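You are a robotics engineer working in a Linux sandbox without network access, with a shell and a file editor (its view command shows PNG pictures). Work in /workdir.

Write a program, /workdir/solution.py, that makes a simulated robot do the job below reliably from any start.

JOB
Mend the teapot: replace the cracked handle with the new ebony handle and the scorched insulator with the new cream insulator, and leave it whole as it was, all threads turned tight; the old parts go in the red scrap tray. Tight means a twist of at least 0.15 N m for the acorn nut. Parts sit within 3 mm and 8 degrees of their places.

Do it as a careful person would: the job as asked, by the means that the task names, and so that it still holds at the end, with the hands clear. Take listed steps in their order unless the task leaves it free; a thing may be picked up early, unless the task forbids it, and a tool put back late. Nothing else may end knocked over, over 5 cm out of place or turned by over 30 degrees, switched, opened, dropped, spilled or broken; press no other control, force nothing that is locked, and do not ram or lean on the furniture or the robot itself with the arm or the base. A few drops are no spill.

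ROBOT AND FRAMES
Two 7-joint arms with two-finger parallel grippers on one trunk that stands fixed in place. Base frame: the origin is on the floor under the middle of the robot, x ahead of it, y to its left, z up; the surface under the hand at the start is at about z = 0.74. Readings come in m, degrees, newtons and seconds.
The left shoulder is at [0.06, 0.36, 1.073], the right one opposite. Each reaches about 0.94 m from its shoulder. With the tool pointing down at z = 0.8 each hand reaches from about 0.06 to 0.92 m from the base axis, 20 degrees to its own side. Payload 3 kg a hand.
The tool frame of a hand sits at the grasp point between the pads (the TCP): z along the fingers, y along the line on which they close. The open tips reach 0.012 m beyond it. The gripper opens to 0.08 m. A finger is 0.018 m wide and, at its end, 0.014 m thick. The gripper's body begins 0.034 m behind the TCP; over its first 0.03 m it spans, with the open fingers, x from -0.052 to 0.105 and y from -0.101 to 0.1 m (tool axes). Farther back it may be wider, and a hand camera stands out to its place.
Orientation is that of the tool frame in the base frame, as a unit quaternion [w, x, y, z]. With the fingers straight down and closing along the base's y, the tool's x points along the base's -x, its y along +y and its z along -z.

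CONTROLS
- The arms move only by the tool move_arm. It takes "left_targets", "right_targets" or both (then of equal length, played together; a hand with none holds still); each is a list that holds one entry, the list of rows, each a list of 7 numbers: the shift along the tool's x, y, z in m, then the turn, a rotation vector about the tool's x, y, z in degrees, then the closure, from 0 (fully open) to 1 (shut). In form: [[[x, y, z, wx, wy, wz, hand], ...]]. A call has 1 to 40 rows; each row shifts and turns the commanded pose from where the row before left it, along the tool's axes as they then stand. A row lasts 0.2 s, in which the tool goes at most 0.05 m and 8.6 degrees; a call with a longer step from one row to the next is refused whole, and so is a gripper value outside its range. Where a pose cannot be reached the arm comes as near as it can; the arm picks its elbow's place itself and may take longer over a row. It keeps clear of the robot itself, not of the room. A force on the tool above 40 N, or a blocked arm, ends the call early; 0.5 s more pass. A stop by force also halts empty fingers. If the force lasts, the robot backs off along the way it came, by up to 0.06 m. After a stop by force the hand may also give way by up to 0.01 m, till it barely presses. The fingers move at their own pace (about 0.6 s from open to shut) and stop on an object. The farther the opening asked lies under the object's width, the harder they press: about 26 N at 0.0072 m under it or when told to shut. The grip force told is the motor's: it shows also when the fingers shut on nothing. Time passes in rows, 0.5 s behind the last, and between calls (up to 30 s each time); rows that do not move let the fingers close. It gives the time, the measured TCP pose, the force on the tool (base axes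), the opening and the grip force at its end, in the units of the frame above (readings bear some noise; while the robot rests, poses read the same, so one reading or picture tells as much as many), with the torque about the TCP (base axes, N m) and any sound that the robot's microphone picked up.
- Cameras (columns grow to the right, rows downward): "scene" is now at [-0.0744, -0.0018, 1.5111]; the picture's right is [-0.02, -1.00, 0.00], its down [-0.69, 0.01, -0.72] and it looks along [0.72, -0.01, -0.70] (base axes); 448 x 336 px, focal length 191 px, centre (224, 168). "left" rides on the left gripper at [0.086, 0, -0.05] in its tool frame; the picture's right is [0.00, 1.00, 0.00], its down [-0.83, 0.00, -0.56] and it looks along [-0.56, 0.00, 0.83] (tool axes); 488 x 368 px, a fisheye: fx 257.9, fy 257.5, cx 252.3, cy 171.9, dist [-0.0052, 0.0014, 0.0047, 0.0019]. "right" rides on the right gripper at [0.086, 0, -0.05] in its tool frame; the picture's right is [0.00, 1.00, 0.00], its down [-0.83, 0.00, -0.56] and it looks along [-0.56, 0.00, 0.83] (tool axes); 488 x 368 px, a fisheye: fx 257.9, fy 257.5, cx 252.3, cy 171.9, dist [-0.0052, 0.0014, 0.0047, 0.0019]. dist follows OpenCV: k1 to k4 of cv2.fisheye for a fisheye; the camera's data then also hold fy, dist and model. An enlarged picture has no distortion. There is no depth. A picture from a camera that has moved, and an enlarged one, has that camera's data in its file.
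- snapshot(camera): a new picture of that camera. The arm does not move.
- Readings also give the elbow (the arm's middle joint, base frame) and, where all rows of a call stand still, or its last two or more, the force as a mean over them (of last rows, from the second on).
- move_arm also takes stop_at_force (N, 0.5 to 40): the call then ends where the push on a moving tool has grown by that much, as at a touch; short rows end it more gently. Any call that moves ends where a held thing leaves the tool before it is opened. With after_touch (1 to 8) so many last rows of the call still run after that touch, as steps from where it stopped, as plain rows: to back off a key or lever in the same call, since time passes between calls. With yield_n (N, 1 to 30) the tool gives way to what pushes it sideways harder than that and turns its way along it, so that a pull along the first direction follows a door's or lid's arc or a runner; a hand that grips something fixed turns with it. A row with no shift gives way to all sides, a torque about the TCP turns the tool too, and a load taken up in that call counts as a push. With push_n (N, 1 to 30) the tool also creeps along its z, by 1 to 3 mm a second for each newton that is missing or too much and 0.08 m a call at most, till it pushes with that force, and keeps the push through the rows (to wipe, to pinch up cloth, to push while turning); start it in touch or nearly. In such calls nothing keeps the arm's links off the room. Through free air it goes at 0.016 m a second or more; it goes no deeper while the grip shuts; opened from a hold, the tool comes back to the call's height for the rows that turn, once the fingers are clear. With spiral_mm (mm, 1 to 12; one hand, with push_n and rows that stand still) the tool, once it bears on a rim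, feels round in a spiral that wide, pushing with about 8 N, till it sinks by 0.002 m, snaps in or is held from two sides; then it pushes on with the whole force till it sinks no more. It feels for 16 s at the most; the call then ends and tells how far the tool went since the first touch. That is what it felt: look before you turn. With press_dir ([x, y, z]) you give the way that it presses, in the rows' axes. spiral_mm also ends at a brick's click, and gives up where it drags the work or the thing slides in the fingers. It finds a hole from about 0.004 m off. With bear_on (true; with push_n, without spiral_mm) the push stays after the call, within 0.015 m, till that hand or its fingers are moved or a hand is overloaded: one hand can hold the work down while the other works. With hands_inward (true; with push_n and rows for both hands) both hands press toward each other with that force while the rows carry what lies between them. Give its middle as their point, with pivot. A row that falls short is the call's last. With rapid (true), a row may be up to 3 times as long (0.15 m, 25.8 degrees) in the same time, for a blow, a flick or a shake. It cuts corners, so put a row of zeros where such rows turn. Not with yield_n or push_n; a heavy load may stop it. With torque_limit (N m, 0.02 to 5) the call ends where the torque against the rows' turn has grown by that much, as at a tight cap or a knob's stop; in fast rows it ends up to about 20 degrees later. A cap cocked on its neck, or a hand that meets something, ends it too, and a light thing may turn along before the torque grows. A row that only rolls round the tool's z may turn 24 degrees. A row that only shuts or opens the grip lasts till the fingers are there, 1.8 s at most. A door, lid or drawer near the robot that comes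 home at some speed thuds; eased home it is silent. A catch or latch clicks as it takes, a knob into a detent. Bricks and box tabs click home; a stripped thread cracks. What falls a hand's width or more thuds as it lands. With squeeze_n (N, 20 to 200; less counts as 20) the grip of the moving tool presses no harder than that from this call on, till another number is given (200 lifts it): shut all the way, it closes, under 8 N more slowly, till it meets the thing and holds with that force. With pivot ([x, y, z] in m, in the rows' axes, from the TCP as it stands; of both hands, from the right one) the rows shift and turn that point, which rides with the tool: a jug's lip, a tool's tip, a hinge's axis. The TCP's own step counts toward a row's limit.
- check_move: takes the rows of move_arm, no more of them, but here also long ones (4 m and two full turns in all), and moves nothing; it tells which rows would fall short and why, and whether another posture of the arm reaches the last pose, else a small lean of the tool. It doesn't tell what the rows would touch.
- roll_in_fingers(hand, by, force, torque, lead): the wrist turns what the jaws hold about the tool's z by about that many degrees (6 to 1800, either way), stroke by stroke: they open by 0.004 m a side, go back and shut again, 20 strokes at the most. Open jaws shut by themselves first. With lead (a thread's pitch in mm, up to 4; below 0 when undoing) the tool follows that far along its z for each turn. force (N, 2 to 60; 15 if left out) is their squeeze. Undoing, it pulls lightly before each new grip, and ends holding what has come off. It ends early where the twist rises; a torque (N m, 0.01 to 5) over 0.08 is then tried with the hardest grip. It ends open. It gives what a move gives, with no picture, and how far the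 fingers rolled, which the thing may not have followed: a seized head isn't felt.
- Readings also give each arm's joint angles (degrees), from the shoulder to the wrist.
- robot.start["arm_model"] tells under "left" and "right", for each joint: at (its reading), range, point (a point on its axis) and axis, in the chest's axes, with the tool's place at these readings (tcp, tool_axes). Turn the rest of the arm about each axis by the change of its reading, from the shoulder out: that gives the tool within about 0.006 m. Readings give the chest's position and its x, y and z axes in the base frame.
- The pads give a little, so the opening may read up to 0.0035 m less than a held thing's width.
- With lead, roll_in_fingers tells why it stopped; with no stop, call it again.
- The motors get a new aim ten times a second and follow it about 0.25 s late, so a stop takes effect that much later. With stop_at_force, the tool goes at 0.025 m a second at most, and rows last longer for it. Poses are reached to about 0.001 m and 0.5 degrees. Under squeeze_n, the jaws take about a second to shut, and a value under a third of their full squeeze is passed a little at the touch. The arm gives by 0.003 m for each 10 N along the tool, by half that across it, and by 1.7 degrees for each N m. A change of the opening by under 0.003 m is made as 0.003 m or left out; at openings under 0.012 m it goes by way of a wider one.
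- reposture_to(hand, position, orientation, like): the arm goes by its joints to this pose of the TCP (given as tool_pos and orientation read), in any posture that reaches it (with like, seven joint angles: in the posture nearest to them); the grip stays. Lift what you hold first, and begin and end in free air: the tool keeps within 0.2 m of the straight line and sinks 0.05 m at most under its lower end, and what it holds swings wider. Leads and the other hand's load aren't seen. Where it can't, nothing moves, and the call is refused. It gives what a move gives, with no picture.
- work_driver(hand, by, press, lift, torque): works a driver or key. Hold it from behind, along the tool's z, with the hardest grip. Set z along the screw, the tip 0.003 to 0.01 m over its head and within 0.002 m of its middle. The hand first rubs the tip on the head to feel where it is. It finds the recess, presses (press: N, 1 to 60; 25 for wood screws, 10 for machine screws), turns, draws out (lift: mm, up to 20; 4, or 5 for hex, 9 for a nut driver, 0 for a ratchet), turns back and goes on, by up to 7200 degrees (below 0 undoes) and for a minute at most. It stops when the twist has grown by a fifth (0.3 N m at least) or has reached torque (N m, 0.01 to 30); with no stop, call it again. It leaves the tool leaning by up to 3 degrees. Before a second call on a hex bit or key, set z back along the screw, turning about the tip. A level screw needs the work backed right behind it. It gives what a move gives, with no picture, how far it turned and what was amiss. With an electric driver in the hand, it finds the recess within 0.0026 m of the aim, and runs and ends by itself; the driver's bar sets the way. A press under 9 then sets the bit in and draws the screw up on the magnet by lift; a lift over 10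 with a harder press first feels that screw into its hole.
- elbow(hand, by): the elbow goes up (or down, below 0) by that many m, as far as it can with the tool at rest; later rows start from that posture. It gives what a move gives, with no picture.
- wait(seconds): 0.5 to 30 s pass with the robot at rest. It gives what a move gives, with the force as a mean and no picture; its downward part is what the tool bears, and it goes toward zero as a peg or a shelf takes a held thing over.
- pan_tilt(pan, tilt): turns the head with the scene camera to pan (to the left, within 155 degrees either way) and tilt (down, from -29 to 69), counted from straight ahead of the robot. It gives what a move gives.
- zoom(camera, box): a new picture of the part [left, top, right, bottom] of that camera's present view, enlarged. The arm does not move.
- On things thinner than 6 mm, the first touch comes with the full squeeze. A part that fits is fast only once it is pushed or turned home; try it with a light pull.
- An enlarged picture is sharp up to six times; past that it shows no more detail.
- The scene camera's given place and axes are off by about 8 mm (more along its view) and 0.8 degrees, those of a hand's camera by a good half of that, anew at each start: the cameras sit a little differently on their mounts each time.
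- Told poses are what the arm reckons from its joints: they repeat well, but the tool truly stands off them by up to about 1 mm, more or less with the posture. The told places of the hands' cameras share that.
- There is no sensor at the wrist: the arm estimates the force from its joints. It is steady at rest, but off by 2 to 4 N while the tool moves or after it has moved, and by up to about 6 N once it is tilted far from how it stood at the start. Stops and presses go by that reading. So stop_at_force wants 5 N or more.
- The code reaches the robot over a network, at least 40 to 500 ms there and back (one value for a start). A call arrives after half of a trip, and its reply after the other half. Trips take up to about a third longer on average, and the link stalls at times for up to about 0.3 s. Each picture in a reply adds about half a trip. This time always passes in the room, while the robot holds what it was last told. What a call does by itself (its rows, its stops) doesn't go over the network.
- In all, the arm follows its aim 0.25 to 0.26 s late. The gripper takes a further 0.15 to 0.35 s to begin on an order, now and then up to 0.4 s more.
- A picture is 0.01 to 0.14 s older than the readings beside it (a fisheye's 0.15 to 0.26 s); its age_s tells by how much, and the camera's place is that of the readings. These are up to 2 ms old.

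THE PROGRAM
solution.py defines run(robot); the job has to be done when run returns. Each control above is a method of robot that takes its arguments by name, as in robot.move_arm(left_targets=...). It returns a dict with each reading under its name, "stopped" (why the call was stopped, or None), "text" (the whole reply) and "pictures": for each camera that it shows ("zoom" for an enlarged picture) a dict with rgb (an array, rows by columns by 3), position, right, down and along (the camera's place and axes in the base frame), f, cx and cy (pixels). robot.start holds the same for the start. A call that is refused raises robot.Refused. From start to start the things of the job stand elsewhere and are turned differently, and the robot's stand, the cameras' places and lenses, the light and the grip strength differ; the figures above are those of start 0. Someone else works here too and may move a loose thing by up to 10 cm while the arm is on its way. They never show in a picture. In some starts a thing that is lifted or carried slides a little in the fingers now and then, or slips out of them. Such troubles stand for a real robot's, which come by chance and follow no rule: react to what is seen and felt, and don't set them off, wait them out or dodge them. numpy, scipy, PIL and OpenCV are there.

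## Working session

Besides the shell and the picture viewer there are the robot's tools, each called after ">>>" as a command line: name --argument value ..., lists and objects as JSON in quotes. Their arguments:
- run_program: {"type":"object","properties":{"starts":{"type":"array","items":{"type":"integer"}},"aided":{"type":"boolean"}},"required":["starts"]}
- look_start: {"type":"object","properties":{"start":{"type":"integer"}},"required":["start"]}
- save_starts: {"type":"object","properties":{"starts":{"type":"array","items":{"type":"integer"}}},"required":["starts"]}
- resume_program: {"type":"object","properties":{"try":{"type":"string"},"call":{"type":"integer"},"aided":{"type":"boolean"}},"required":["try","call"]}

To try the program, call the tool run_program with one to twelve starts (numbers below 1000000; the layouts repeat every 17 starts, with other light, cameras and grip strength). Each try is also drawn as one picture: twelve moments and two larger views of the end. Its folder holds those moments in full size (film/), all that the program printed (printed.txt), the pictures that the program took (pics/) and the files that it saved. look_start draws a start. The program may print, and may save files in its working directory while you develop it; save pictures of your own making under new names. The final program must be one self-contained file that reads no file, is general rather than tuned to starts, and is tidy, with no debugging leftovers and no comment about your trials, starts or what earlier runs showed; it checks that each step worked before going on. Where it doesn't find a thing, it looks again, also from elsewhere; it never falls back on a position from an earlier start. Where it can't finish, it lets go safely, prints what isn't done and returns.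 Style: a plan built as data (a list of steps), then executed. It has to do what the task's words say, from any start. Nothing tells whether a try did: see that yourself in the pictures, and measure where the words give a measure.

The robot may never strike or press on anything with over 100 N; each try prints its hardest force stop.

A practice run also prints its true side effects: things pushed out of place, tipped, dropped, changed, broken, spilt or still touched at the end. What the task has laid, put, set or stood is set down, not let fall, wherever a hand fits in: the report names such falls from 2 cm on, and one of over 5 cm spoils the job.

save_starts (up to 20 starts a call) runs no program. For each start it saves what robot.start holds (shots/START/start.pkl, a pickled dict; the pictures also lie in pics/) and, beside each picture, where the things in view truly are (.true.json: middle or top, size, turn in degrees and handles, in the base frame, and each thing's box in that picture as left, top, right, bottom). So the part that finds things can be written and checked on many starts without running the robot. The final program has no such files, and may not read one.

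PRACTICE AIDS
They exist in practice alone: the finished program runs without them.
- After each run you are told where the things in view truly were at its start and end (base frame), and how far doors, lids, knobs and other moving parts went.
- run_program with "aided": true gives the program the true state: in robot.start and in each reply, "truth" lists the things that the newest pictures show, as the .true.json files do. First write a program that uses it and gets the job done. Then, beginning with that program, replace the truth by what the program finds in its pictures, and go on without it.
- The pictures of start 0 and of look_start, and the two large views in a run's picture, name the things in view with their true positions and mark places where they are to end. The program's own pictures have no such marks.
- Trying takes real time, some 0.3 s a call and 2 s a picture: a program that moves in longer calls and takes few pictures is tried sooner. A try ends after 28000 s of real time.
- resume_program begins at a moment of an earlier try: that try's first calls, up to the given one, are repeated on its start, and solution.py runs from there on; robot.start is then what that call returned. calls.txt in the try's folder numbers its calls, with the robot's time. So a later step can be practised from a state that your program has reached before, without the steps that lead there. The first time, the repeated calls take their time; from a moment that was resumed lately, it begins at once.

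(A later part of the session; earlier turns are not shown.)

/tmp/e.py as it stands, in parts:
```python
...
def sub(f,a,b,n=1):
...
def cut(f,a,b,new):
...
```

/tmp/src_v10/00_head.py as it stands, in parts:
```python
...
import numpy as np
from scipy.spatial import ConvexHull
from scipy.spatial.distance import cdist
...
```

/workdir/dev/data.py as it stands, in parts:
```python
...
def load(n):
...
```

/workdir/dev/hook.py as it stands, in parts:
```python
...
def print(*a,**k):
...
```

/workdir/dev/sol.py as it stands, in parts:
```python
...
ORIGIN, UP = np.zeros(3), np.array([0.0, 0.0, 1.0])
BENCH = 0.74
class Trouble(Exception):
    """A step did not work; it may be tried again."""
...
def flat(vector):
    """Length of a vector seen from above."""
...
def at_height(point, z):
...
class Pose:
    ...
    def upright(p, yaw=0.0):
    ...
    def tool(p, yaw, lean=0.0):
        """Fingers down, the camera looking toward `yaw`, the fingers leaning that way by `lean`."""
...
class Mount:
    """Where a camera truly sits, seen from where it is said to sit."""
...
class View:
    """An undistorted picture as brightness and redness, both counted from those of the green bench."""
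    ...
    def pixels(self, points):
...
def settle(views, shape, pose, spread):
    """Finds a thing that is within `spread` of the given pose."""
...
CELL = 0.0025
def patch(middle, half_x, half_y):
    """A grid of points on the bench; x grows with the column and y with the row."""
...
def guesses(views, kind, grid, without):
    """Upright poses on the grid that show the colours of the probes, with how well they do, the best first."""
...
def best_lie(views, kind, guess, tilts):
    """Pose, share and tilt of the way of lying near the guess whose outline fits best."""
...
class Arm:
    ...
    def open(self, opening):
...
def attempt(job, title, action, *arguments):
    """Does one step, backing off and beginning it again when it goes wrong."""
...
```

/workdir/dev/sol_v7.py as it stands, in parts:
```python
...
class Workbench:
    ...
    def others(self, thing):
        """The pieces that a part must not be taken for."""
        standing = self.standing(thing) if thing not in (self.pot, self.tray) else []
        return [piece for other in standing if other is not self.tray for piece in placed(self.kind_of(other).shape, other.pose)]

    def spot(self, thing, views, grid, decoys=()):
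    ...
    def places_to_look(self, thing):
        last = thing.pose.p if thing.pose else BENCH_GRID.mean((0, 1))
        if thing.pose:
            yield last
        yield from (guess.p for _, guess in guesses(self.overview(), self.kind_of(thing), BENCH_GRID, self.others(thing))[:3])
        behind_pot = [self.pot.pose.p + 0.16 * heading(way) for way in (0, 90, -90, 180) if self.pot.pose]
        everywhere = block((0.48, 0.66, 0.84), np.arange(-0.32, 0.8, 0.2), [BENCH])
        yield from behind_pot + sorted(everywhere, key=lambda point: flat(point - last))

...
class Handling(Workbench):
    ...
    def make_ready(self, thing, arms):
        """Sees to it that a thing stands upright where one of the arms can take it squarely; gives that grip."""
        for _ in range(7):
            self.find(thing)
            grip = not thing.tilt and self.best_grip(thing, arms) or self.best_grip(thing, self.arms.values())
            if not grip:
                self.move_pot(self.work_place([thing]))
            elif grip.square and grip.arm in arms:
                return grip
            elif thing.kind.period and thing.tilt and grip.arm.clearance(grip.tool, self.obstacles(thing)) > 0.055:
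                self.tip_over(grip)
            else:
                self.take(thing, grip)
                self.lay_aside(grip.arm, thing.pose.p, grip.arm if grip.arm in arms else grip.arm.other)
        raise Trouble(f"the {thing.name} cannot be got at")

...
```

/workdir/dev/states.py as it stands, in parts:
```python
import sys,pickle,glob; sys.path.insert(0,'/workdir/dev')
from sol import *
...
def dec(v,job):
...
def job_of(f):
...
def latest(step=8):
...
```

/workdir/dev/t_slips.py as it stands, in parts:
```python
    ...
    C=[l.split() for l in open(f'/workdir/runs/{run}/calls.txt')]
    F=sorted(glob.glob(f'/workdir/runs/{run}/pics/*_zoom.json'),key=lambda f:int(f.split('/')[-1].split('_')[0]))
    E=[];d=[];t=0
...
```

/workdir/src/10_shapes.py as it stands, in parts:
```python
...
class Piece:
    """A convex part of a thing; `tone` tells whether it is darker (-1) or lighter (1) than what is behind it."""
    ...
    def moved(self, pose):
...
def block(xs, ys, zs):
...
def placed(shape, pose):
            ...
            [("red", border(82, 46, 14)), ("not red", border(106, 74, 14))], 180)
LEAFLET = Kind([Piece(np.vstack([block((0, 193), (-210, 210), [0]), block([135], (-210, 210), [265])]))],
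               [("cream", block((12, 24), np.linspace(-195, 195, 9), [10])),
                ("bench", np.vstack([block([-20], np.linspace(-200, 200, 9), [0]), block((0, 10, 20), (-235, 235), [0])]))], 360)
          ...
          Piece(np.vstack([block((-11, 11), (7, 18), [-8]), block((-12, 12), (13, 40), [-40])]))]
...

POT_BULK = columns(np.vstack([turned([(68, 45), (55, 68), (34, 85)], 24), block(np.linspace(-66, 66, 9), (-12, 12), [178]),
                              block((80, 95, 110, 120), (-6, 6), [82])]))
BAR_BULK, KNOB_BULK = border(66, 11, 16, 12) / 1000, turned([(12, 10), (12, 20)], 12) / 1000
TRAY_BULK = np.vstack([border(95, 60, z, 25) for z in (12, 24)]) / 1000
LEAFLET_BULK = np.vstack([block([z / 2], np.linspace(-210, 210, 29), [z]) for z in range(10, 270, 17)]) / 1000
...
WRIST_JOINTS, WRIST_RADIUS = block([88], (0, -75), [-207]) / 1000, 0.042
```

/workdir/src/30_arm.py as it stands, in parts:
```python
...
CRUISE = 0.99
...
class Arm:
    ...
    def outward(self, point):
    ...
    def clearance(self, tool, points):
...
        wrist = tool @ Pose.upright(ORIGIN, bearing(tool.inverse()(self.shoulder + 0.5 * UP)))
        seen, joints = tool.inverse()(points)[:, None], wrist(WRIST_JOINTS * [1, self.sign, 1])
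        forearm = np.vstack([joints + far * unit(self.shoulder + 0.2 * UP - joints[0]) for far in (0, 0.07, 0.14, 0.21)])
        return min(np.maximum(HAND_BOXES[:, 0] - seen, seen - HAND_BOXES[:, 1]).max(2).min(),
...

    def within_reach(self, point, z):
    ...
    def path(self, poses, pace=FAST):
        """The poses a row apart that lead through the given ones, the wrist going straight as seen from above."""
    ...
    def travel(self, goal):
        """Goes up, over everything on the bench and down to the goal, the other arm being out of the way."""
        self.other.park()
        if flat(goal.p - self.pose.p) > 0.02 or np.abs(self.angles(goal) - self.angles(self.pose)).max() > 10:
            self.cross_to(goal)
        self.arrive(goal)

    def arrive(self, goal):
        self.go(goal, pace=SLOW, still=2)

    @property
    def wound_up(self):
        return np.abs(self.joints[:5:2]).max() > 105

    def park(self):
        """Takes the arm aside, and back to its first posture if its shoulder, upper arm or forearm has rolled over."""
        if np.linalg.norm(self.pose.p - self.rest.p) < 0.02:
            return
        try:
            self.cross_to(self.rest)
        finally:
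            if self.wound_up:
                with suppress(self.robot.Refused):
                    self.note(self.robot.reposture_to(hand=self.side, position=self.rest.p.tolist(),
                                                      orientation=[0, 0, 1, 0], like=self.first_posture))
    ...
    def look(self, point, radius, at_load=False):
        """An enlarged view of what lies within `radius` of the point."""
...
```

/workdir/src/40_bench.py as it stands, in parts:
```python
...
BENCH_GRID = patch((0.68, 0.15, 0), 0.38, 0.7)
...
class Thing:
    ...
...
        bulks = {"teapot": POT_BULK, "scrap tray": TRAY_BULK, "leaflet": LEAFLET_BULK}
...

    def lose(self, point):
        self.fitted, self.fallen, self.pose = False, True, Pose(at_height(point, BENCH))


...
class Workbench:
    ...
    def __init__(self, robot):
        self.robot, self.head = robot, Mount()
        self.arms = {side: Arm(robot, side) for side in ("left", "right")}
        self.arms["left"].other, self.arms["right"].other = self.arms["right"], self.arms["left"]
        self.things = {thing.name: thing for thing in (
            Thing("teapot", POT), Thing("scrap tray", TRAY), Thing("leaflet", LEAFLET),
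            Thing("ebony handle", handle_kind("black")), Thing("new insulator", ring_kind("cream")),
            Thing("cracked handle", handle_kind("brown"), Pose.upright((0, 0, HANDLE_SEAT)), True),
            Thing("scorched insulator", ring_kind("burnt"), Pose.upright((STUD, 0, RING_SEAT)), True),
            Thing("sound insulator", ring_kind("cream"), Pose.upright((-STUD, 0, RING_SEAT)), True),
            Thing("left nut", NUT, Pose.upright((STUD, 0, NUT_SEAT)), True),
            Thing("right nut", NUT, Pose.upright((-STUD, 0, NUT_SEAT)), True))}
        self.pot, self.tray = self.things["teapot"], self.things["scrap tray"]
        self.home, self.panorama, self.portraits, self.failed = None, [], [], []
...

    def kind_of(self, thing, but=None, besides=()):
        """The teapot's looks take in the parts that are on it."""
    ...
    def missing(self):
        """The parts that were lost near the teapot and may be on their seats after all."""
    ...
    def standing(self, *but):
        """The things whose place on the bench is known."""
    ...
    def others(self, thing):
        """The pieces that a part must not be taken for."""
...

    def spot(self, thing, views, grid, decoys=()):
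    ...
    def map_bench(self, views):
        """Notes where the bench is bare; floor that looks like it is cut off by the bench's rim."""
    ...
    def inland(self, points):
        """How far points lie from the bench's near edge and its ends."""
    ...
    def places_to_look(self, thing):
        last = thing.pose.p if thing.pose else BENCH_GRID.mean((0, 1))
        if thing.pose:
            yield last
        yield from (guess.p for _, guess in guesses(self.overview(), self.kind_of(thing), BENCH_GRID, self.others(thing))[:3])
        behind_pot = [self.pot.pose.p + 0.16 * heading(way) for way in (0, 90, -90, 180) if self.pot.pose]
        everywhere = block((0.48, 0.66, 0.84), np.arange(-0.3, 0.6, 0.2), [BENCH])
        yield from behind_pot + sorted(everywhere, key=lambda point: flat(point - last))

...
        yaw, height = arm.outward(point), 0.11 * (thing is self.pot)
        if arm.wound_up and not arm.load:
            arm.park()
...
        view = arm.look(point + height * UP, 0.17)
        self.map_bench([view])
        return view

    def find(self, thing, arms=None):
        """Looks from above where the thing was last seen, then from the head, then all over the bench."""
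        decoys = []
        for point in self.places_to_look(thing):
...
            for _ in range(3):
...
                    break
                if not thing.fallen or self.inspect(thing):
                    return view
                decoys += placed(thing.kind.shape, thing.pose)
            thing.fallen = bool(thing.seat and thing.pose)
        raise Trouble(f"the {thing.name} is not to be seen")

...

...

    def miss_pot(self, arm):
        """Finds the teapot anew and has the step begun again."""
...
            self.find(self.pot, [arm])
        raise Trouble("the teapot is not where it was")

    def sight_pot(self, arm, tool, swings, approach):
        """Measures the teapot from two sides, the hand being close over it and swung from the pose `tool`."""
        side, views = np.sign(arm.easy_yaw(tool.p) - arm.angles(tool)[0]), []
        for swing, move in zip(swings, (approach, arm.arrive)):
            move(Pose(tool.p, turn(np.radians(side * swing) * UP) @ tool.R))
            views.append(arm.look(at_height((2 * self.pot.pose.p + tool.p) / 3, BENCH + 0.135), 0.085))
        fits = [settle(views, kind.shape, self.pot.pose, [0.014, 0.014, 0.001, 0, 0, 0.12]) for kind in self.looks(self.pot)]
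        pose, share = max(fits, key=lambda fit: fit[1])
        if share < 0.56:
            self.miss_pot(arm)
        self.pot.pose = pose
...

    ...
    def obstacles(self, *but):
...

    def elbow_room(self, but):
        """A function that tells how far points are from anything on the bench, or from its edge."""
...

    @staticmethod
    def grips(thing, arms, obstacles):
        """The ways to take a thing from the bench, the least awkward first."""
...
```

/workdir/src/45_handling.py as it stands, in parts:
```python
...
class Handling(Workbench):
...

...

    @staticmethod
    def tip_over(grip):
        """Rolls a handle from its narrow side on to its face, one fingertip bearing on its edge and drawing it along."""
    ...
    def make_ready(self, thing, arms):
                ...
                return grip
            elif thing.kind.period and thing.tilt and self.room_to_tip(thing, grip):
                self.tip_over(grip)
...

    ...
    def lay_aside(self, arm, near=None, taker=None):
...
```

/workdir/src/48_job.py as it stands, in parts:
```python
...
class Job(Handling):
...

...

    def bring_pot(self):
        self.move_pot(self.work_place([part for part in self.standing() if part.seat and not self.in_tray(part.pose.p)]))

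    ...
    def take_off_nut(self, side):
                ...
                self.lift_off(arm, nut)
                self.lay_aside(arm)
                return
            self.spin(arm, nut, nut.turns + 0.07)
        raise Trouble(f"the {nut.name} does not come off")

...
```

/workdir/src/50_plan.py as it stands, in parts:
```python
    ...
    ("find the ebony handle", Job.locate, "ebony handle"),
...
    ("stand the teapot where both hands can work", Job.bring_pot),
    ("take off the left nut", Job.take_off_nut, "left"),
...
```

View /tmp/v.png

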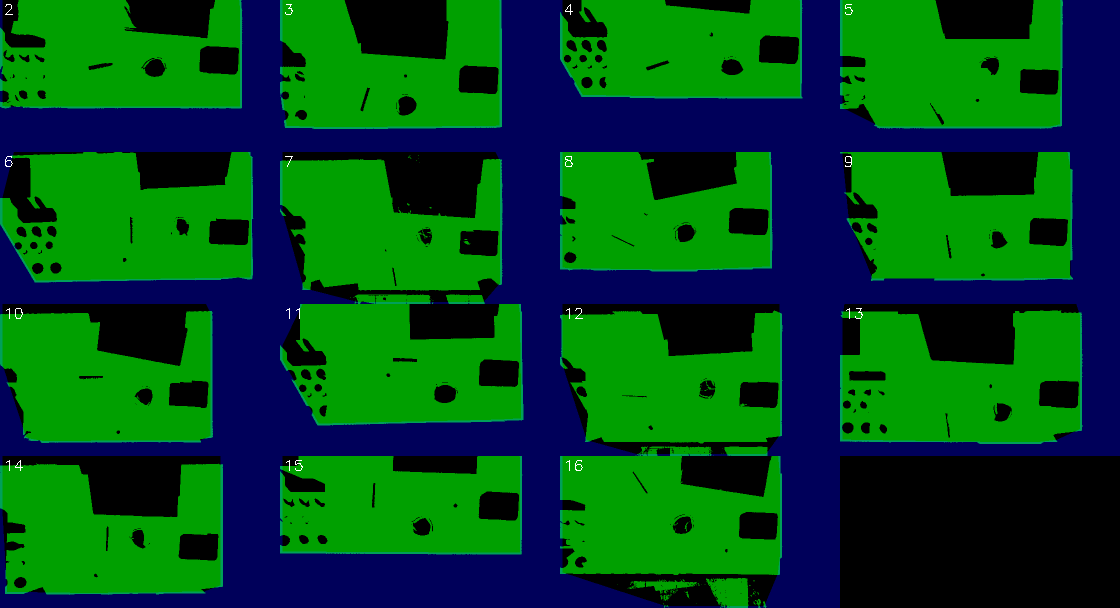

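```bash
cd /workdir && grep -l "falls short" runs/0[34]*/printed.txt | tr '\n' ' '; PYTHONPATH=dev python - <<'E'
from e import *
# the load counts in the clearance
sub('30_arm.py','''        """How far the hand, its camera, the wrist's joints and the forearm stay from the points."""
''','''        """How far the hand with its camera and load, the wrist's joints and the forearm stay from the points."""
''')
sub('30_arm.py','''                   cdist(points, forearm).min() - WRIST_RADIUS)
''','''                   cdist(points, forearm).min() - WRIST_RADIUS,
                   cdist(points, (tool @ self.held)(self.load.bulk)).min() if self.load else np.inf)
''')
sub('40_bench.py','''    def lose(self, point):
''','''    @property
    def bulk(self):
        bulks = {"teapot": POT_BULK, "scrap tray": TRAY_BULK, "leaflet": LEAFLET_BULK}
        return bulks.get(self.name, BAR_BULK if self.kind.period else KNOB_BULK)

    def lose(self, point):
''')
cut('40_bench.py','''        bulks = {"teapot": POT_BULK, "scrap tray": TRAY_BULK, "leaflet": LEAFLET_BULK}
        return np.vstack''','''    def elbow_room''','''        return np.vstack([thing.pose(thing.bulk) for thing in self.standing(*but)])

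''')
# clutter
sub('40_bench.py','''        self.bare, self.edges = np.zeros(BENCH_GRID.shape[:2], bool), None
''','''        self.bare, self.edges, self.clutter = np.zeros(BENCH_GRID.shape[:2], bool), None, []
''')
sub('40_bench.py','''        standing = self.standing(thing) if thing not in (self.pot, self.tray) else []
        return [piece for other in standing if other is not self.tray for piece in placed(self.kind_of(other).shape, other.pose)]
''','''        standing = self.standing(thing, self.tray) if thing not in (self.pot, self.tray) else []
        return self.clutter + [piece for other in standing for piece in placed(self.kind_of(other).shape, other.pose)]
''')
sub('48_job.py','''    def bring_pot(self):
''','''    def fence_off(self):
        """Notes where something else stands on the bench, so that it is never taken for a lost part."""
        grid, bare = BENCH_GRID[::3, ::3], cv2.medianBlur(self.bare.astype(np.uint8), 5)[::3, ::3]
        covered = grid[(bare == 0) & (self.inland(grid) > 0.03) & (grid[..., 0] < 0.95)]
        strange = covered[cdist(covered[:, :2], self.obstacles()[:, :2]).min(1) > 0.07]
        self.clutter = [FENCE.moved(Pose(at_height(tile, BENCH))) for tile in np.unique(np.rint(strange / 0.04) * 0.04, axis=0)]

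    def bring_pot(self):
''')
sub('10_shapes.py','''
POT_BULK = ''','''FENCE = Piece(block((-35, 35), (-35, 35), (0, 20)))

POT_BULK = ''')
sub('50_plan.py','''    ("stand the teapot where both''','''    ("note what else stands on the bench", Job.fence_off),
    ("stand the teapot where both''')
sub('40_bench.py','np.arange(-0.32, 0.8, 0.2)','np.arange(-0.3, 0.6, 0.2)')
cut('40_bench.py','''    def find(self, thing''','''                    break
                if not thing.fallen''','''    def look_down(self, arm, thing, point, aside=0.0):
        """A wide view from above of a place where the thing may be."""
        yaw, height = arm.outward(point), 0.11 * (thing is self.pot)
        if arm.wound_up and not arm.load:
            arm.park()
        arm.travel(Pose.tool(arm.within_reach(Pose.upright(point, yaw)([-0.04, aside, 0]), CRUISE + 0.8 * height), yaw))
        view = arm.look(point + height * UP, 0.17)
        self.map_bench([view])
        return view

    def find(self, thing, arms=None):
        """Looks from above where the thing was last seen, then from the head, then all over the bench."""
        decoys = []
        for point in self.places_to_look(thing):
            view = self.look_down(min(arms or self.arms.values(), key=lambda each: flat(point - each.shoulder)), thing, point)
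            for _ in range(3):
                if not self.spot(thing, [view], patch(point, 0.24, 0.24), decoys):
''')
cut('40_bench.py','''    def miss_pot(self''','''    def sight_pot''','''    def glance_at_pot(self, arm):
        """Looks for the teapot near its last place, past either side of the load if there is one."""
        last, asides = self.pot.pose.p, (0.13, -0.13) if arm.load else (0, 0.13, -0.13)
        return any(self.spot(self.pot, [self.look_down(arm, self.pot, last, aside)], patch(last, 0.24, 0.24)) for aside in asides)

    def miss_pot(self, arm):
        """Finds the teapot anew and has the step begun again."""
        if not self.glance_at_pot(arm) and not arm.load:
            self.find(self.pot, [arm])
        raise Trouble("the teapot is not where it was")

''')
sub('48_job.py','''                self.lay_aside(arm)
        for part in self.missing():''','''                self.lay_aside(arm)
                self.glance_at_pot(arm)
        for part in self.missing():''')
sub('45_handling.py','''    @staticmethod
    def tip_over(grip):''','''    def room_to_tip(self, thing, grip):
        obstacles = self.obstacles(thing)
        return cdist(thing.pose(thing.bulk), obstacles).min() > 0.018 and grip.arm.clearance(grip.tool, obstacles) > 0.015

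    @staticmethod
    def tip_over(grip):''')
sub('45_handling.py','grip.arm.clearance(grip.tool, self.obstacles(thing)) > 0.055:','self.room_to_tip(thing, grip):')
E
dev/build.sh && python dev/dry.py > /tmp/dry_v11.txt 2>&1; diff /tmp/dry_v10.txt /tmp/dry_v11.txt | cut -c1-200
cat > /tmp/t.py <<'E'
import sys; sys.path.insert(0,'/workdir/dev')
from states import *
ims=[]
for n,f in latest().items():
    try: j=job_of(f)
    except Exception as e: continue
    j.fence_off()
    im=np.dstack([j.bare*0,j.bare*160,j.bare*0]).astype(np.uint8); m=np.zeros(im.shape[:2],np.uint8)
    for p in j.clutter: cv2.fillConvexPoly(m,cv2.convexHull(np.rint((p.points-BENCH_GRID[0,0])[:,:2]/CELL).astype(np.int32)),200)
    im[...,2]=m
    im=cv2.resize(np.ascontiguousarray(im.transpose(1,0,2)[::-1,::-1]),(224,122),interpolation=cv2.INTER_AREA); cv2.putText(im,'%d %s'%(n,f[14:17]),(60,14),0,.45,(255,255,255)); ims.append(im)
ims+=[ims[0]*0]*(-len(ims)%4)
cv2.imwrite('/tmp/v.png',np.vstack([np.hstack(ims[i:i+4]) for i in range(0,len(ims),4)]))
E
python /tmp/t.py
```

```text
runs/032_start100/printed.txt runs/032_start102/printed.txt runs/033_start100/printed.txt runs/033_start102/printed.txt runs/045_start206/printed.txt runs/047_start310/printed.txt 2c2
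<      {(13, 'travel/cross_to', 'clear'): (2, [660.0, -8.0, 930.0])}
---
>      {(14, 'travel/cross_to', 'clear'): (2, [660.0, -8.0, 930.0])}
4c4
<      {(13, 'travel/cross_to', 'clear'): (2, [624.0, 136.0, 930.0])}
---
>      {(14, 'travel/cross_to', 'clear'): (2, [624.0, 136.0, 930.0])}
6c6
<      {(13, 'travel/cross_to', 'clear'): (2, [516.0, 208.0, 930.0])}
---
>      {(14, 'travel/cross_to', 'clear'): (2, [516.0, 208.0, 930.0])}
8c8
<      {(13, 'travel/cross_to', 'clear'): (2, [660.0, -8.0, 930.0])}
---
>      {(14, 'travel/cross_to', 'clear'): (2, [660.0, -8.0, 930.0])}
10c10
<      {(13, 'travel/cross_to', 'clear'): (2, [636.0, -20.0, 930.0])}
---
>      {(14, 'travel/cross_to', 'clear'): (2, [636.0, -20.0, 930.0])}
12c12
<      {(13, 'travel/cross_to', 'clear'): (2, [576.0, 184.0, 930.0])}
---
>      {(14, 'travel/cross_to', 'clear'): (2, [576.0, 184.0, 930.0])}
14c14
<      {(13, 'travel/cross_to', 'clear'): (2, [564.0, 88.0, 930.0])}
---
>      {(14, 'travel/cross_to', 'clear'): (2, [564.0, 88.0, 930.0])}
16c16
<      {(13, 'travel/cross_to', 'clear'): (2, [575.0, 167.0, 930.0])}
---
>      {(14, 'travel/cross_to', 'clear'): (2, [575.0, 167.0, 930.0])}
18c18
<      {(13, 'travel/cross_to', 'clear'): (2, [612.0, 149.0, 930.0])}
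---
>      {(14, 'travel/cross_to', 'clear'): (2, [612.0, 149.0, 930.0])}
20c20
<      {(13, 'travel/cross_to', 'clear'): (2, [480.0, 100.0, 930.0])}
---
>      {(14, 'travel/cross_to', 'clear'): (2, [480.0, 100.0, 930.0])}
22c22
<      {(12, 'scrap/grasp_on_pot', 'far'): 786, (12, 'grasp_on_pot/grasp', 'far'): 786, (12, 'grasp/shut', 'far'): 786, (12, 'scrap/comes_free', 'far'): 786, (12, 'scrap/lift_off', 'far'): 786, (12, '
---
>      {(13, 'scrap/grasp_on_pot', 'far'): 786, (13, 'grasp_on_pot/grasp', 'far'): 786, (13, 'grasp/shut', 'far'): 786, (13, 'scrap/comes_free', 'far'): 786, (13, 'scrap/lift_off', 'far'): 786, (13, '
24c24
<      {(13, 'travel/cross_to', 'clear'): (2, [552.0, 208.0, 930.0])}
---
>      {(14, 'travel/cross_to', 'clear'): (2, [552.0, 208.0, 930.0])}
```

View /tmp/v.png

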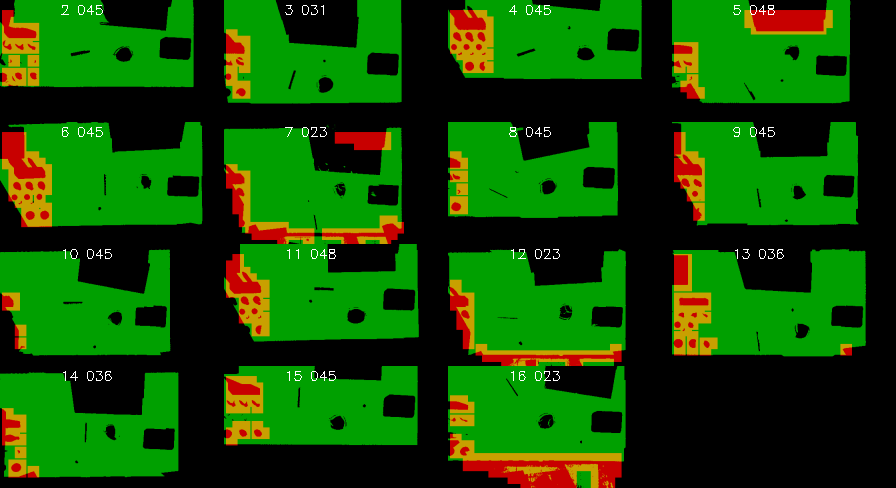

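```bash
cd /workdir && cat > /tmp/t.py <<'E'
import sys; sys.path.insert(0,'/workdir/dev')
from states import *
def views(d):
    V=[]
    for v in d['views']:
        V.append(View(dict(v['pic'],rgb=cv2.imdecode(v['png'],1)),Mount(Pose(*v['err'])),Pose(*v['told'])))
    return V
for r in sorted(glob.glob('/workdir/runs/0[2-4]*')):
    for f in sorted(glob.glob(r+'/spot00*.pkl')):
        pass
    if not glob.glob(r+'/state05.pkl'): continue
    S=pickle.load(open(r+'/state05.pkl','rb'))
    if 'leaflet' not in S['things']: continue
    import json
    F=sorted(glob.glob(r+'/pics/*_zoom.json'),key=lambda f:int(f.split('/')[-1].split('_')[0]))[:3]
    if len(F)<3: continue
    m=dec(S['job']['head'],None); V=[View(dict(json.load(open(f)),rgb=cv2.imread(f[:-4]+'png')[...,::-1]),m) for f in F]
    G=guesses(V,LEAFLET,BENCH_GRID,[]); o=[]
    for s,g in G[:1]:
        v=min(V,key=lambda v:np.abs(v.pixels(g.p)/v.size-.5).max()); p,q,_=best_lie([v],LEAFLET,g,()); o.append('s%.2f q%.2f d%d'%(s,q,1e3*flat(p.p-g.p)))
    print(r[14:].replace('_start','/'),int(r.split('start')[1])%17,'ok' if S['things']['leaflet']['pose'] else 'MISSING',*o,end=' | ')
E
python /tmp/t.py
```

```text
022/21 4 ok s0.84 q0.86 d3 | 023/12 12 ok s0.70 q0.96 d14 | 023/19 2 ok s0.69 q0.80 d10 | 023/21 4 ok s0.86 q0.99 d12 | 023/32 15 ok s0.90 q1.00 d10 | 023/33 16 ok s0.82 q0.74 d7 | 023/7 7 ok s0.54 q0.25 d4 | 031/37 3 ok s0.89 q0.87 d10 | 031/38 4 ok s0.88 q1.00 d6 | 031/39 5 MISSING s0.63 q0.95 d11 | 031/40 6 ok s0.74 q0.96 d9 | 031/45 11 ok s0.92 q1.00 d8 | 031/47 13 ok s0.87 q1.00 d4 | 031/48 14 MISSING s0.53 q0.23 d8 | 031/49 15 ok s0.91 q1.00 d10 | 036/106 4 ok s0.91 q1.00 d7 | 036/111 9 ok s0.93 q0.97 d5 | 036/113 11 ok s0.91 q1.00 d7 | 036/115 13 ok s0.87 q1.00 d8 | 036/116 14 ok s0.55 q0.97 d11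 | 045/123 4 ok s0.87 q0.95 d7 | 045/202 15 ok s0.90 q0.80 d7 | 045/206 2 ok s0.70 q0.80 d6 | 045/210 6 ok s0.78 q0.95 d8 | 045/212 8 ok s0.71 q0.93 d10 | 045/213 9 ok s0.84 q0.78 d2 | 045/214 10 ok s0.75 q0.84 d7 | 045/215 11 ok s0.90 q1.00 d5 | 048/300 11 ok s0.89 q1.00 d7 | 048/311 5 MISSING s0.65 q0.24 d6 | 
```

```bash
cd /workdir && cat > /tmp/t.py <<'E'
import sys,json; sys.path.insert(0,'/workdir/dev')
from states import *
from multiprocessing import Pool
def one(r):
    F=sorted(glob.glob(r+'/pics/*_zoom.json'),key=lambda f:int(f.split('/')[-1].split('_')[0]))[:3]
    if len(F)<3 or json.load(open(F[0]))['position'][2]<1.3: return
    m=Mount(); V=[View(dict(json.load(open(f)),rgb=cv2.imread(f[:-4]+'png')[...,::-1]),m) for f in F]
    G=guesses(V,LEAFLET,BENCH_GRID,[]); n=int(r.split('start')[1])%17
    if not G: return n,'none'
    s,g=G[0]; v=min(V,key=lambda v:np.abs(v.pixels(g.p)/v.size-.5).max())
    p,q=settle([v],LEAFLET.shape,g,[.02,.02,0,0,0,.1])
    return n,'%s s%.2f q%.2f %d,%d/%d'%('+' if spot(V,LEAFLET,BENCH_GRID) else 'X',s,q,*p.p[:2]*1e3,p.yaw)
if __name__=='__main__':
    cv2.setNumThreads(1)
    R=[r for r in sorted(glob.glob('/workdir/runs/0[34]*')) if r[14:17] in('034','035','038','044','047')]
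    D={}
    for x in Pool(4).map(one,R):
        if x: D.setdefault(x[0],[]).append(x[1])
    for n in sorted(D): print(n,' | '.join(D[n]))
E
timeout 550 python /tmp/t.py
```

```text
0 + s0.92 q1.00 929,157/-4 | + s0.90 q0.88 941,162/-4 | + s0.93 q0.89 949,146/-4
1 X s0.69 q0.74 843,118/3 | + s0.72 q0.95 864,110/3 | + s0.72 q0.82 872,101/4
2 + s0.69 q0.79 879,19/-7 | + s0.70 q0.79 898,11/-5 | + s0.69 q0.75 878,-4/-4
3 + s0.89 q0.67 766,240/-3 | + s0.91 q0.80 802,275/-4 | + s0.94 q0.76 751,236/-4
4 + s0.78 q0.95 1031,120/-5 | + s0.87 q1.00 1002,119/-5 | + s0.82 q0.95 1026,128/-4
5 X s0.63 q0.96 854,124/0 | + s0.64 q0.93 872,107/1 | + s0.65 q0.95 846,112/0
6 + s0.76 q0.94 883,-57/2 | + s0.79 q0.85 880,-83/3
7 X s0.59 q0.28 814,270/-67 | X s0.56 q0.54 782,101/-17
8 + s0.75 q0.77 870,157/11
9 + s0.93 q0.82 852,83/0 | + s0.85 q0.98 859,69/1
10 + s0.73 q0.74 799,165/-10
11 + s0.91 q1.00 870,-19/1 | + s0.91 q1.00 855,-24/1 | + s0.89 q1.00 873,4/2
12 + s0.72 q0.80 838,98/3 | + s0.71 q0.94 809,105/3
13 + s0.87 q0.98 768,192/-2 | + s0.87 q0.89 757,165/-2 | + s0.86 q0.77 742,184/-1
14 + s0.55 q0.81 782,178/-1 | + s0.53 q0.84 779,176/-1 | X s0.54 q0.84 778,186/-2 | + s0.54 q0.29 733,301/-54
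15 + s0.91 q0.90 950,58/0 | + s0.91 q0.95 996,78/-2 | + s0.90 q1.00 966,77/-1
16 + s0.75 q0.86 950,-27/-9 | + s0.80 q0.92 889,40/-9 | + s0.84 q0.95 885,46/-9
```

```bash
cd /workdir && cat > /tmp/t2.py <<'E'
import sys,json; sys.path.insert(0,'/workdir/dev')
from states import *
ims=[]
for r in ('044_start211','047_start303'):
    F=sorted(glob.glob('runs/'+r+'/pics/*_zoom.json'),key=lambda f:int(f.split('/')[-1].split('_')[0]))[:3]
    m=Mount(); V=[View(dict(json.load(open(f)),rgb=cv2.imread(f[:-4]+'png')[...,::-1]),m) for f in F]
    s,g=guesses(V,LEAFLET,BENCH_GRID,[])[0]; im=cv2.imread(F[1][:-4]+'png')
    for (c,P),col in zip(LEAFLET.probes,((0,0,255),(255,0,0))):
        for p in V[1].pixels(g(P/1000)): cv2.circle(im,tuple(map(int,p)),2,col,-1)
    ims.append(cv2.resize(im,(448,336)))
cv2.imwrite('/tmp/v.png',np.hstack(ims))
E
python /tmp/t2.py
```

```text
(no output)
```

View /tmp/v.png

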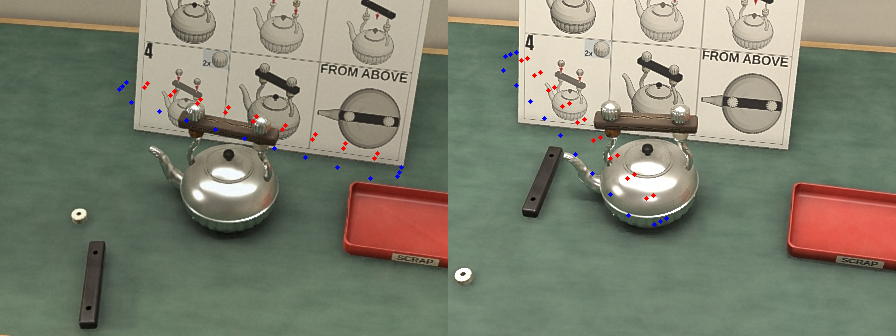

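```bash
cd /workdir && PYTHONPATH=dev python - <<'E'
from e import *
cut('10_shapes.py','''               [("cream", block((12, 24)''','''POST = ''','''               [("not ground", block((16, 24), (-198, -185, -165, 165, 185, 198), [10])),
                ("not ground", block([50], np.linspace(-195, 195, 13), [90])),
                ("ground", np.vstack([block([-12], (-200, -180, -160, 160, 180, 200), [0]), block((0, 15), (-225, 225), [0])]))], 360)
''')
E
dev/build.sh; sed -i "s/    return n,'%s s.*/    P=spot(V,LEAFLET,BENCH_GRID); return n,'s%.2f q%.2f %s'%(s,q,'%d,%d\/%d'%(*P.p[:2]*1e3,P.yaw) if P else 'XXX')/" /tmp/t.py; sed -i "s/in('034'/in('031','036','045','048','034'/" /tmp/t.py; timeout 570 python /tmp/t.py | sed 's/0\././g'
```

```text
0 s.99 q1.00 925,157/-4 | s.99 q.88 931,161/-4 | s.98 q.90 941,155/-4
1 s.90 q.24 852,121/3 | s.90 q.22 859,110/3 | s.87 q.81 859,97/4
2 s.98 q.79 872,18/-7 | s.96 q.79 891,9/-5 | s.96 q.78 899,11/-5 | s.96 q.68 877,-4/-4
3 s.98 q.87 769,229/-4 | s.98 q.67 762,253/-3 | s.98 q.80 789,268/-4 | s.99 q.76 753,237/-4
4 s.84 q.61 787,-370/-90 | s.84 q.59 805,-368/-90 | s.81 q.59 827,-345/-89 | s.82 q.59 813,-346/-89 | s.81 q.59 826,-346/-89 | s.80 q.61 827,-338/-88
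5 s.99 q.83 849,108/0 | s.99 q.96 850,124/0 | s.99 q.93 867,106/1 | s.99 q.95 842,112/0 | s.99 q.95 843,112/0
6 s.98 q.95 875,-61/3 | s.98 q.94 873,-54/2 | s.98 q.88 870,-82/3 | s.98 q.88 870,-82/3
7 s.98 q.78 751,86/-3 | s.98 q.72 731,79/-4
8 s.95 q.77 861,154/11 | s.95 q.74 860,175/12
9 s.99 q.81 837,86/0 | s.99 q.81 837,86/0 | s.99 q.98 856,69/1 | s.99 q.78 848,102/0
10 s.99 q.74 786,159/-10 | s.98 q.72 819,156/-10
11 s.99 q1.00 851,-14/0 | s.99 q1.00 858,-21/1 | s.99 q1.00 858,-21/1 | s.98 q1.00 847,-25/1 | s.98 q1.00 874,0/2 | s.98 q1.00 863,2/2 | s.98 q1.00 863,2/2
12 s.98 q.81 821,101/3 | s.98 q.94 804,105/3
13 s.95 q.88 754,180/-3 | s.97 q.98 765,192/-2 | s.97 q.98 765,192/-2 | s.96 q.89 751,165/-3 | s.97 q.77 737,184/-1
14 s.98 q.82 754,166/-2 | s.98 q.81 776,179/-1 | s.98 q.81 777,179/-1 | s.98 q.84 763,177/-1 | s.98 q.82 759,177/-2 | s.99 q.93 753,171/-1
15 s.92 q.90 946,60/0 | s.97 q.90 932,61/0 | s.81 q.60 813,-354/-90 | s.81 q.60 813,-354/-90 | s.88 q1.00 957,77/-1
16 s.85 q.52 947,19/-9 | s.85 q.43 884,41/-9 | s.85 q.40 880,47/-9
```

```bash
cd /workdir && PYTHONPATH=dev python - <<'E'
from e import *
cut('10_shapes.py','''               [("not ground", block((16, 24)''','''POST = ''','''               [("cream", block((16, 24), (-199, -192, -185, 185, 192, 199), [10])),
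                ("not ground", block([26], np.linspace(-195, 195, 13), [35])),
                ("ground", block([-12], (-200, -180, -160, 160, 180, 200), [0])),
                ("ground", block((0, 15), (-225, 225), [0]))], 360)
''')
E
dev/build.sh; timeout 570 python /tmp/t.py | sed 's/0\././g'
```

```text
0 s.98 q1.00 926,157/-4 | s.98 q.88 930,161/-4 | s.96 q.90 928,148/-4
1 s.78 q.38 XXX | s.78 q.47 XXX | s.78 q.39 XXX
2 s.97 q.79 872,18/-7 | s.94 q.79 891,9/-5 | s.94 q.78 899,11/-5 | s.95 q.68 877,-4/-4
3 s.97 q.87 769,229/-4 | s.97 q.67 762,253/-3 | s.96 q.80 789,268/-4 | s.98 q.76 755,237/-4
4 s.98 q.93 1002,93/-6 | s.96 q.92 1008,97/-6 | s.90 q.95 1015,121/-5 | s.98 q.99 1001,119/-5 | s.90 q.96 1015,121/-5 | s.94 q.95 1012,130/-4
5 s.98 q.83 850,108/0 | s.98 q.96 850,124/0 | s.98 q.93 867,106/1 | s.98 q.95 843,112/0 | s.98 q.95 843,112/0
6 s.94 q.95 874,-61/3 | s.95 q.94 873,-54/2 | s.97 q.86 870,-82/3 | s.97 q.85 870,-82/3
7 s.96 q.78 751,86/-3 | s.96 q.72 731,79/-4
8 s.92 q.77 861,154/11 | s.92 q.75 860,175/12
9 s.98 q.82 836,86/0 | s.98 q.82 836,86/0 | s.98 q.98 856,69/1 | s.98 q.78 848,102/0
10 s.97 q.74 786,159/-10 | s.95 q.73 818,156/-10
11 s.98 q1.00 851,-14/0 | s.97 q1.00 858,-21/1 | s.97 q1.00 858,-21/1 | s.97 q1.00 847,-25/1 | s.96 q1.00 874,0/2 | s.95 q1.00 863,2/2 | s.96 q1.00 871,4/2
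12 s.95 q.82 821,101/3 | s.96 q.94 804,105/3
13 s.92 q.88 754,180/-3 | s.95 q.98 765,192/-2 | s.95 q.98 765,192/-2 | s.94 q.89 751,165/-3 | s.96 q.77 737,184/-1
14 s.96 q.82 754,166/-2 | s.96 q.81 776,179/-1 | s.96 q.81 777,179/-1 | s.96 q.84 763,177/-1 | s.96 q.82 759,177/-2 | s.97 q.93 752,171/-1
15 s.98 q.90 952,70/0 | s.97 q.90 934,61/0 | s.96 q.95 974,81/-2 | s.96 q.95 974,81/-2 | s.97 q1.00 962,77/-1
16 s.70 q.40 946,19/-9 | s.76 q.44 863,45/-9 | s.77 q.44 880,59/-9
```

```bash
cd /workdir && PYTHONPATH=dev python - <<'E'
from e import *
cut('10_shapes.py','''               [("cream", block((16, 24)''','''POST = ''','''               [("cream", block((14, 24), ALONG_LEAFLET, [10])), ("not ground", block([26], ALONG_LEAFLET, [35])),
                ("ground", np.vstack([block([-12], ALONG_LEAFLET, [0]), block((0, 20, 40, 60), (-230, 230), [0])]))], 360)
''')
sub('10_shapes.py','LEAFLET = Kind','ALONG_LEAFLET = 198 * np.cos(np.linspace(0, np.pi, 19))\nLEAFLET = Kind')
E
dev/build.sh; timeout 570 python /tmp/t.py | sed 's/0\././g; s/ s\.[0-9]*//g' 
```

```text
0 q1.00 927,157/-4 | q.88 931,161/-4 | q.90 943,156/-4
1 q.74 833,124/3 | q.95 858,110/3 | q.81 858,97/4
2 q.79 873,19/-7 | q.79 891,9/-5 | q.78 889,9/-5 | q.68 877,-4/-4
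3 q.87 769,229/-4 | q.67 762,253/-3 | q.80 791,268/-4 | q.76 755,237/-4
4 q.93 1002,93/-6 | q.92 1008,97/-6 | q.95 1015,121/-5 | q.99 999,119/-5 | q.96 1015,121/-5 | q.96 1011,130/-4
5 q.83 849,108/0 | q.96 850,124/0 | q.93 867,106/1 | q.95 842,112/0 | q.95 843,112/0
6 q.95 871,-60/3 | q.94 875,-55/2 | q.86 870,-82/3 | q.85 870,-82/3
7 q.78 751,86/-3 | q.72 731,79/-4
8 q.77 861,154/11 | q.74 861,175/12
9 q.84 836,86/0 | q.84 836,86/0 | q.98 856,69/1 | q.78 846,102/0
10 q.73 787,159/-10 | q.74 818,156/-10
11 q1.00 853,-14/0 | q1.00 858,-21/1 | q1.00 858,-21/1 | q1.00 849,-25/1 | q1.00 876,0/2 | q1.00 868,4/2 | q1.00 866,3/2
12 q.80 821,101/3 | q.94 805,105/3
13 q.88 753,180/-3 | q.98 764,192/-2 | q.98 764,192/-2 | q.89 750,165/-3 | q.77 732,185/-1
14 q.77 753,166/-2 | q.74 775,189/-1 | q.74 776,189/-1 | q.84 763,177/-1 | q.88 759,177/-2 | q.93 752,171/-1
15 q.90 964,67/0 | q.90 951,58/0 | q.95 974,81/-2 | q.95 974,81/-2 | q1.00 962,77/-1
16 q.89 946,19/-9 | q.92 888,41/-9 | q.95 881,47/-9
```

```bash
cd /workdir && PYTHONPATH=dev python - <<'E'
from e import *
cut('48_job.py','''        grid, bare = BENCH_GRID[::3''','''    def bring_pot''','''        covered = (cv2.medianBlur(self.bare.astype(np.uint8), 5) == 0) & (self.inland(BENCH_GRID) > 0.03)
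        apart = KDTree(self.obstacles()[:, :2]).query(BENCH_GRID[..., :2], distance_upper_bound=0.1)[0] > 0.07
        self.clutter = covered & apart & (BENCH_GRID[..., 0] < 0.95)

''')
sub('00_head.py','import ConvexHull','import ConvexHull, KDTree')
sub('40_bench.py','''        self.bare, self.edges, self.clutter = np.zeros(BENCH_GRID.shape[:2], bool), None, []
''','''        self.bare, self.clutter = np.zeros((2, *BENCH_GRID.shape[:2]), bool)
''')
sub('40_bench.py','''        self.home, self.panorama, self.portraits, self.failed = None, [], [], []
''','''        self.home, self.edges, self.panorama, self.portraits, self.failed = None, None, [], [], []
''')
sub('40_bench.py','''        return self.clutter + [piece for other in standing for piece in placed(self.kind_of(other).shape, other.pose)]
''','''        tiles = np.unique(np.rint(BENCH_GRID[self.clutter & ~self.bare] / 0.04) * 0.04, axis=0)
        fences = [FENCE.moved(Pose(at_height(tile, BENCH))) for tile in tiles]
        return fences + [piece for other in standing for piece in placed(self.kind_of(other).shape, other.pose)]
''')
E
dev/build.sh; python dev/replay.py 047_start300; sed -n 208,216p runs/047_start300/calls.txt | tr '\n' ';'
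cat > /tmp/x1.py <<'E'
def experiment(job):
    job.fence_off(); job.things['ebony handle'].lose(np.array([.565,.218,.93]))
    print(attempt(job,'fit',Job.fit,'ebony handle'))
E
python dev/mk.py state=runs/048_start311/state14.pkl extra=/tmp/x1.py
```

```text
[599.8   24.83 740.  ] 39.68529529406983 [ 705.7  -243.38  740.  ] [array([-3.05,  0.44,  3.9 ]), array([-0.83,  1.97,  1.84])]
208 464.5 s zoom;209 467.8 s move_arm;210 469.3 s move_arm;211 469.7 s zoom;212 472.4 s move_arm;213 473.9 s move_arm;214 474.3 s zoom;215 479.2 s move_arm;216 480.6 s pan_tilt;call 276
```

>>> resume_program --try "048_start311" --call 293 --aided true

```text
start 311: the program ran to its end; ended at 995 s after 224 calls; force stops 0; side effects: none; picture: runs/050_start311/film.png
truly, at the start (base frame, m): silver teapot middle [0.718, 0.114, 0.822], turned -113.0 degrees; cream insulator middle [0.56, 0.162, 0.745], turned 17.0 degrees; cream insulator middle [0.691, 0.05, 0.873], turned -113.0 degrees; ebony handle middle [0.494, 0.363, 0.748], turned -150.0 degrees; acorn nut middle [0.725, 0.131, 0.906], turned -113.0 degrees; acorn nut middle [0.691, 0.05, 0.906], turned -113.0 degrees; cracked handle middle [0.708, 0.091, 0.887], turned -113.0 degrees; scorched insulator middle [0.725, 0.131, 0.873], turned -113.0 degrees; pot scrap top [0.65, -0.14, 0.744], turned -93.0 degrees; red scrap tray middle [0.65, -0.14, 0.752], turned -93.0 degrees
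truly, at the end (base frame, m): silver teapot middle [0.601, 0.088, 0.822], turned -112.0 degrees; cream insulator middle [0.608, 0.106, 0.873], turned 10.0 degrees; cream insulator middle [0.576, 0.024, 0.873], turned -67.0 degrees; ebony handle middle [0.591, 0.065, 0.887], turned 68.0 degrees; acorn nut middle [0.641, 0.269, 0.751], turned 8.0 degrees; acorn nut middle [0.524, -0.131, 0.751], turned -74.0 degrees; cracked handle middle [0.666, -0.141, 0.752], turned -93.0 degrees; scorched insulator middle [0.623, -0.17, 0.749], turned -95.0 degrees; pot scrap top [0.65, -0.14, 0.744], turned -93.0 degrees; red scrap tray middle [0.65, -0.14, 0.752], turned -93.0 degrees; teapot leaflet middle [0.952, 0.111, 0.873], turned -90.0 degrees
fit: the left fingers shut on 16 mm, not on 22 mm
fit: the teapot is not where it was
fit: the ebony handle has slid in the fingers
True
```

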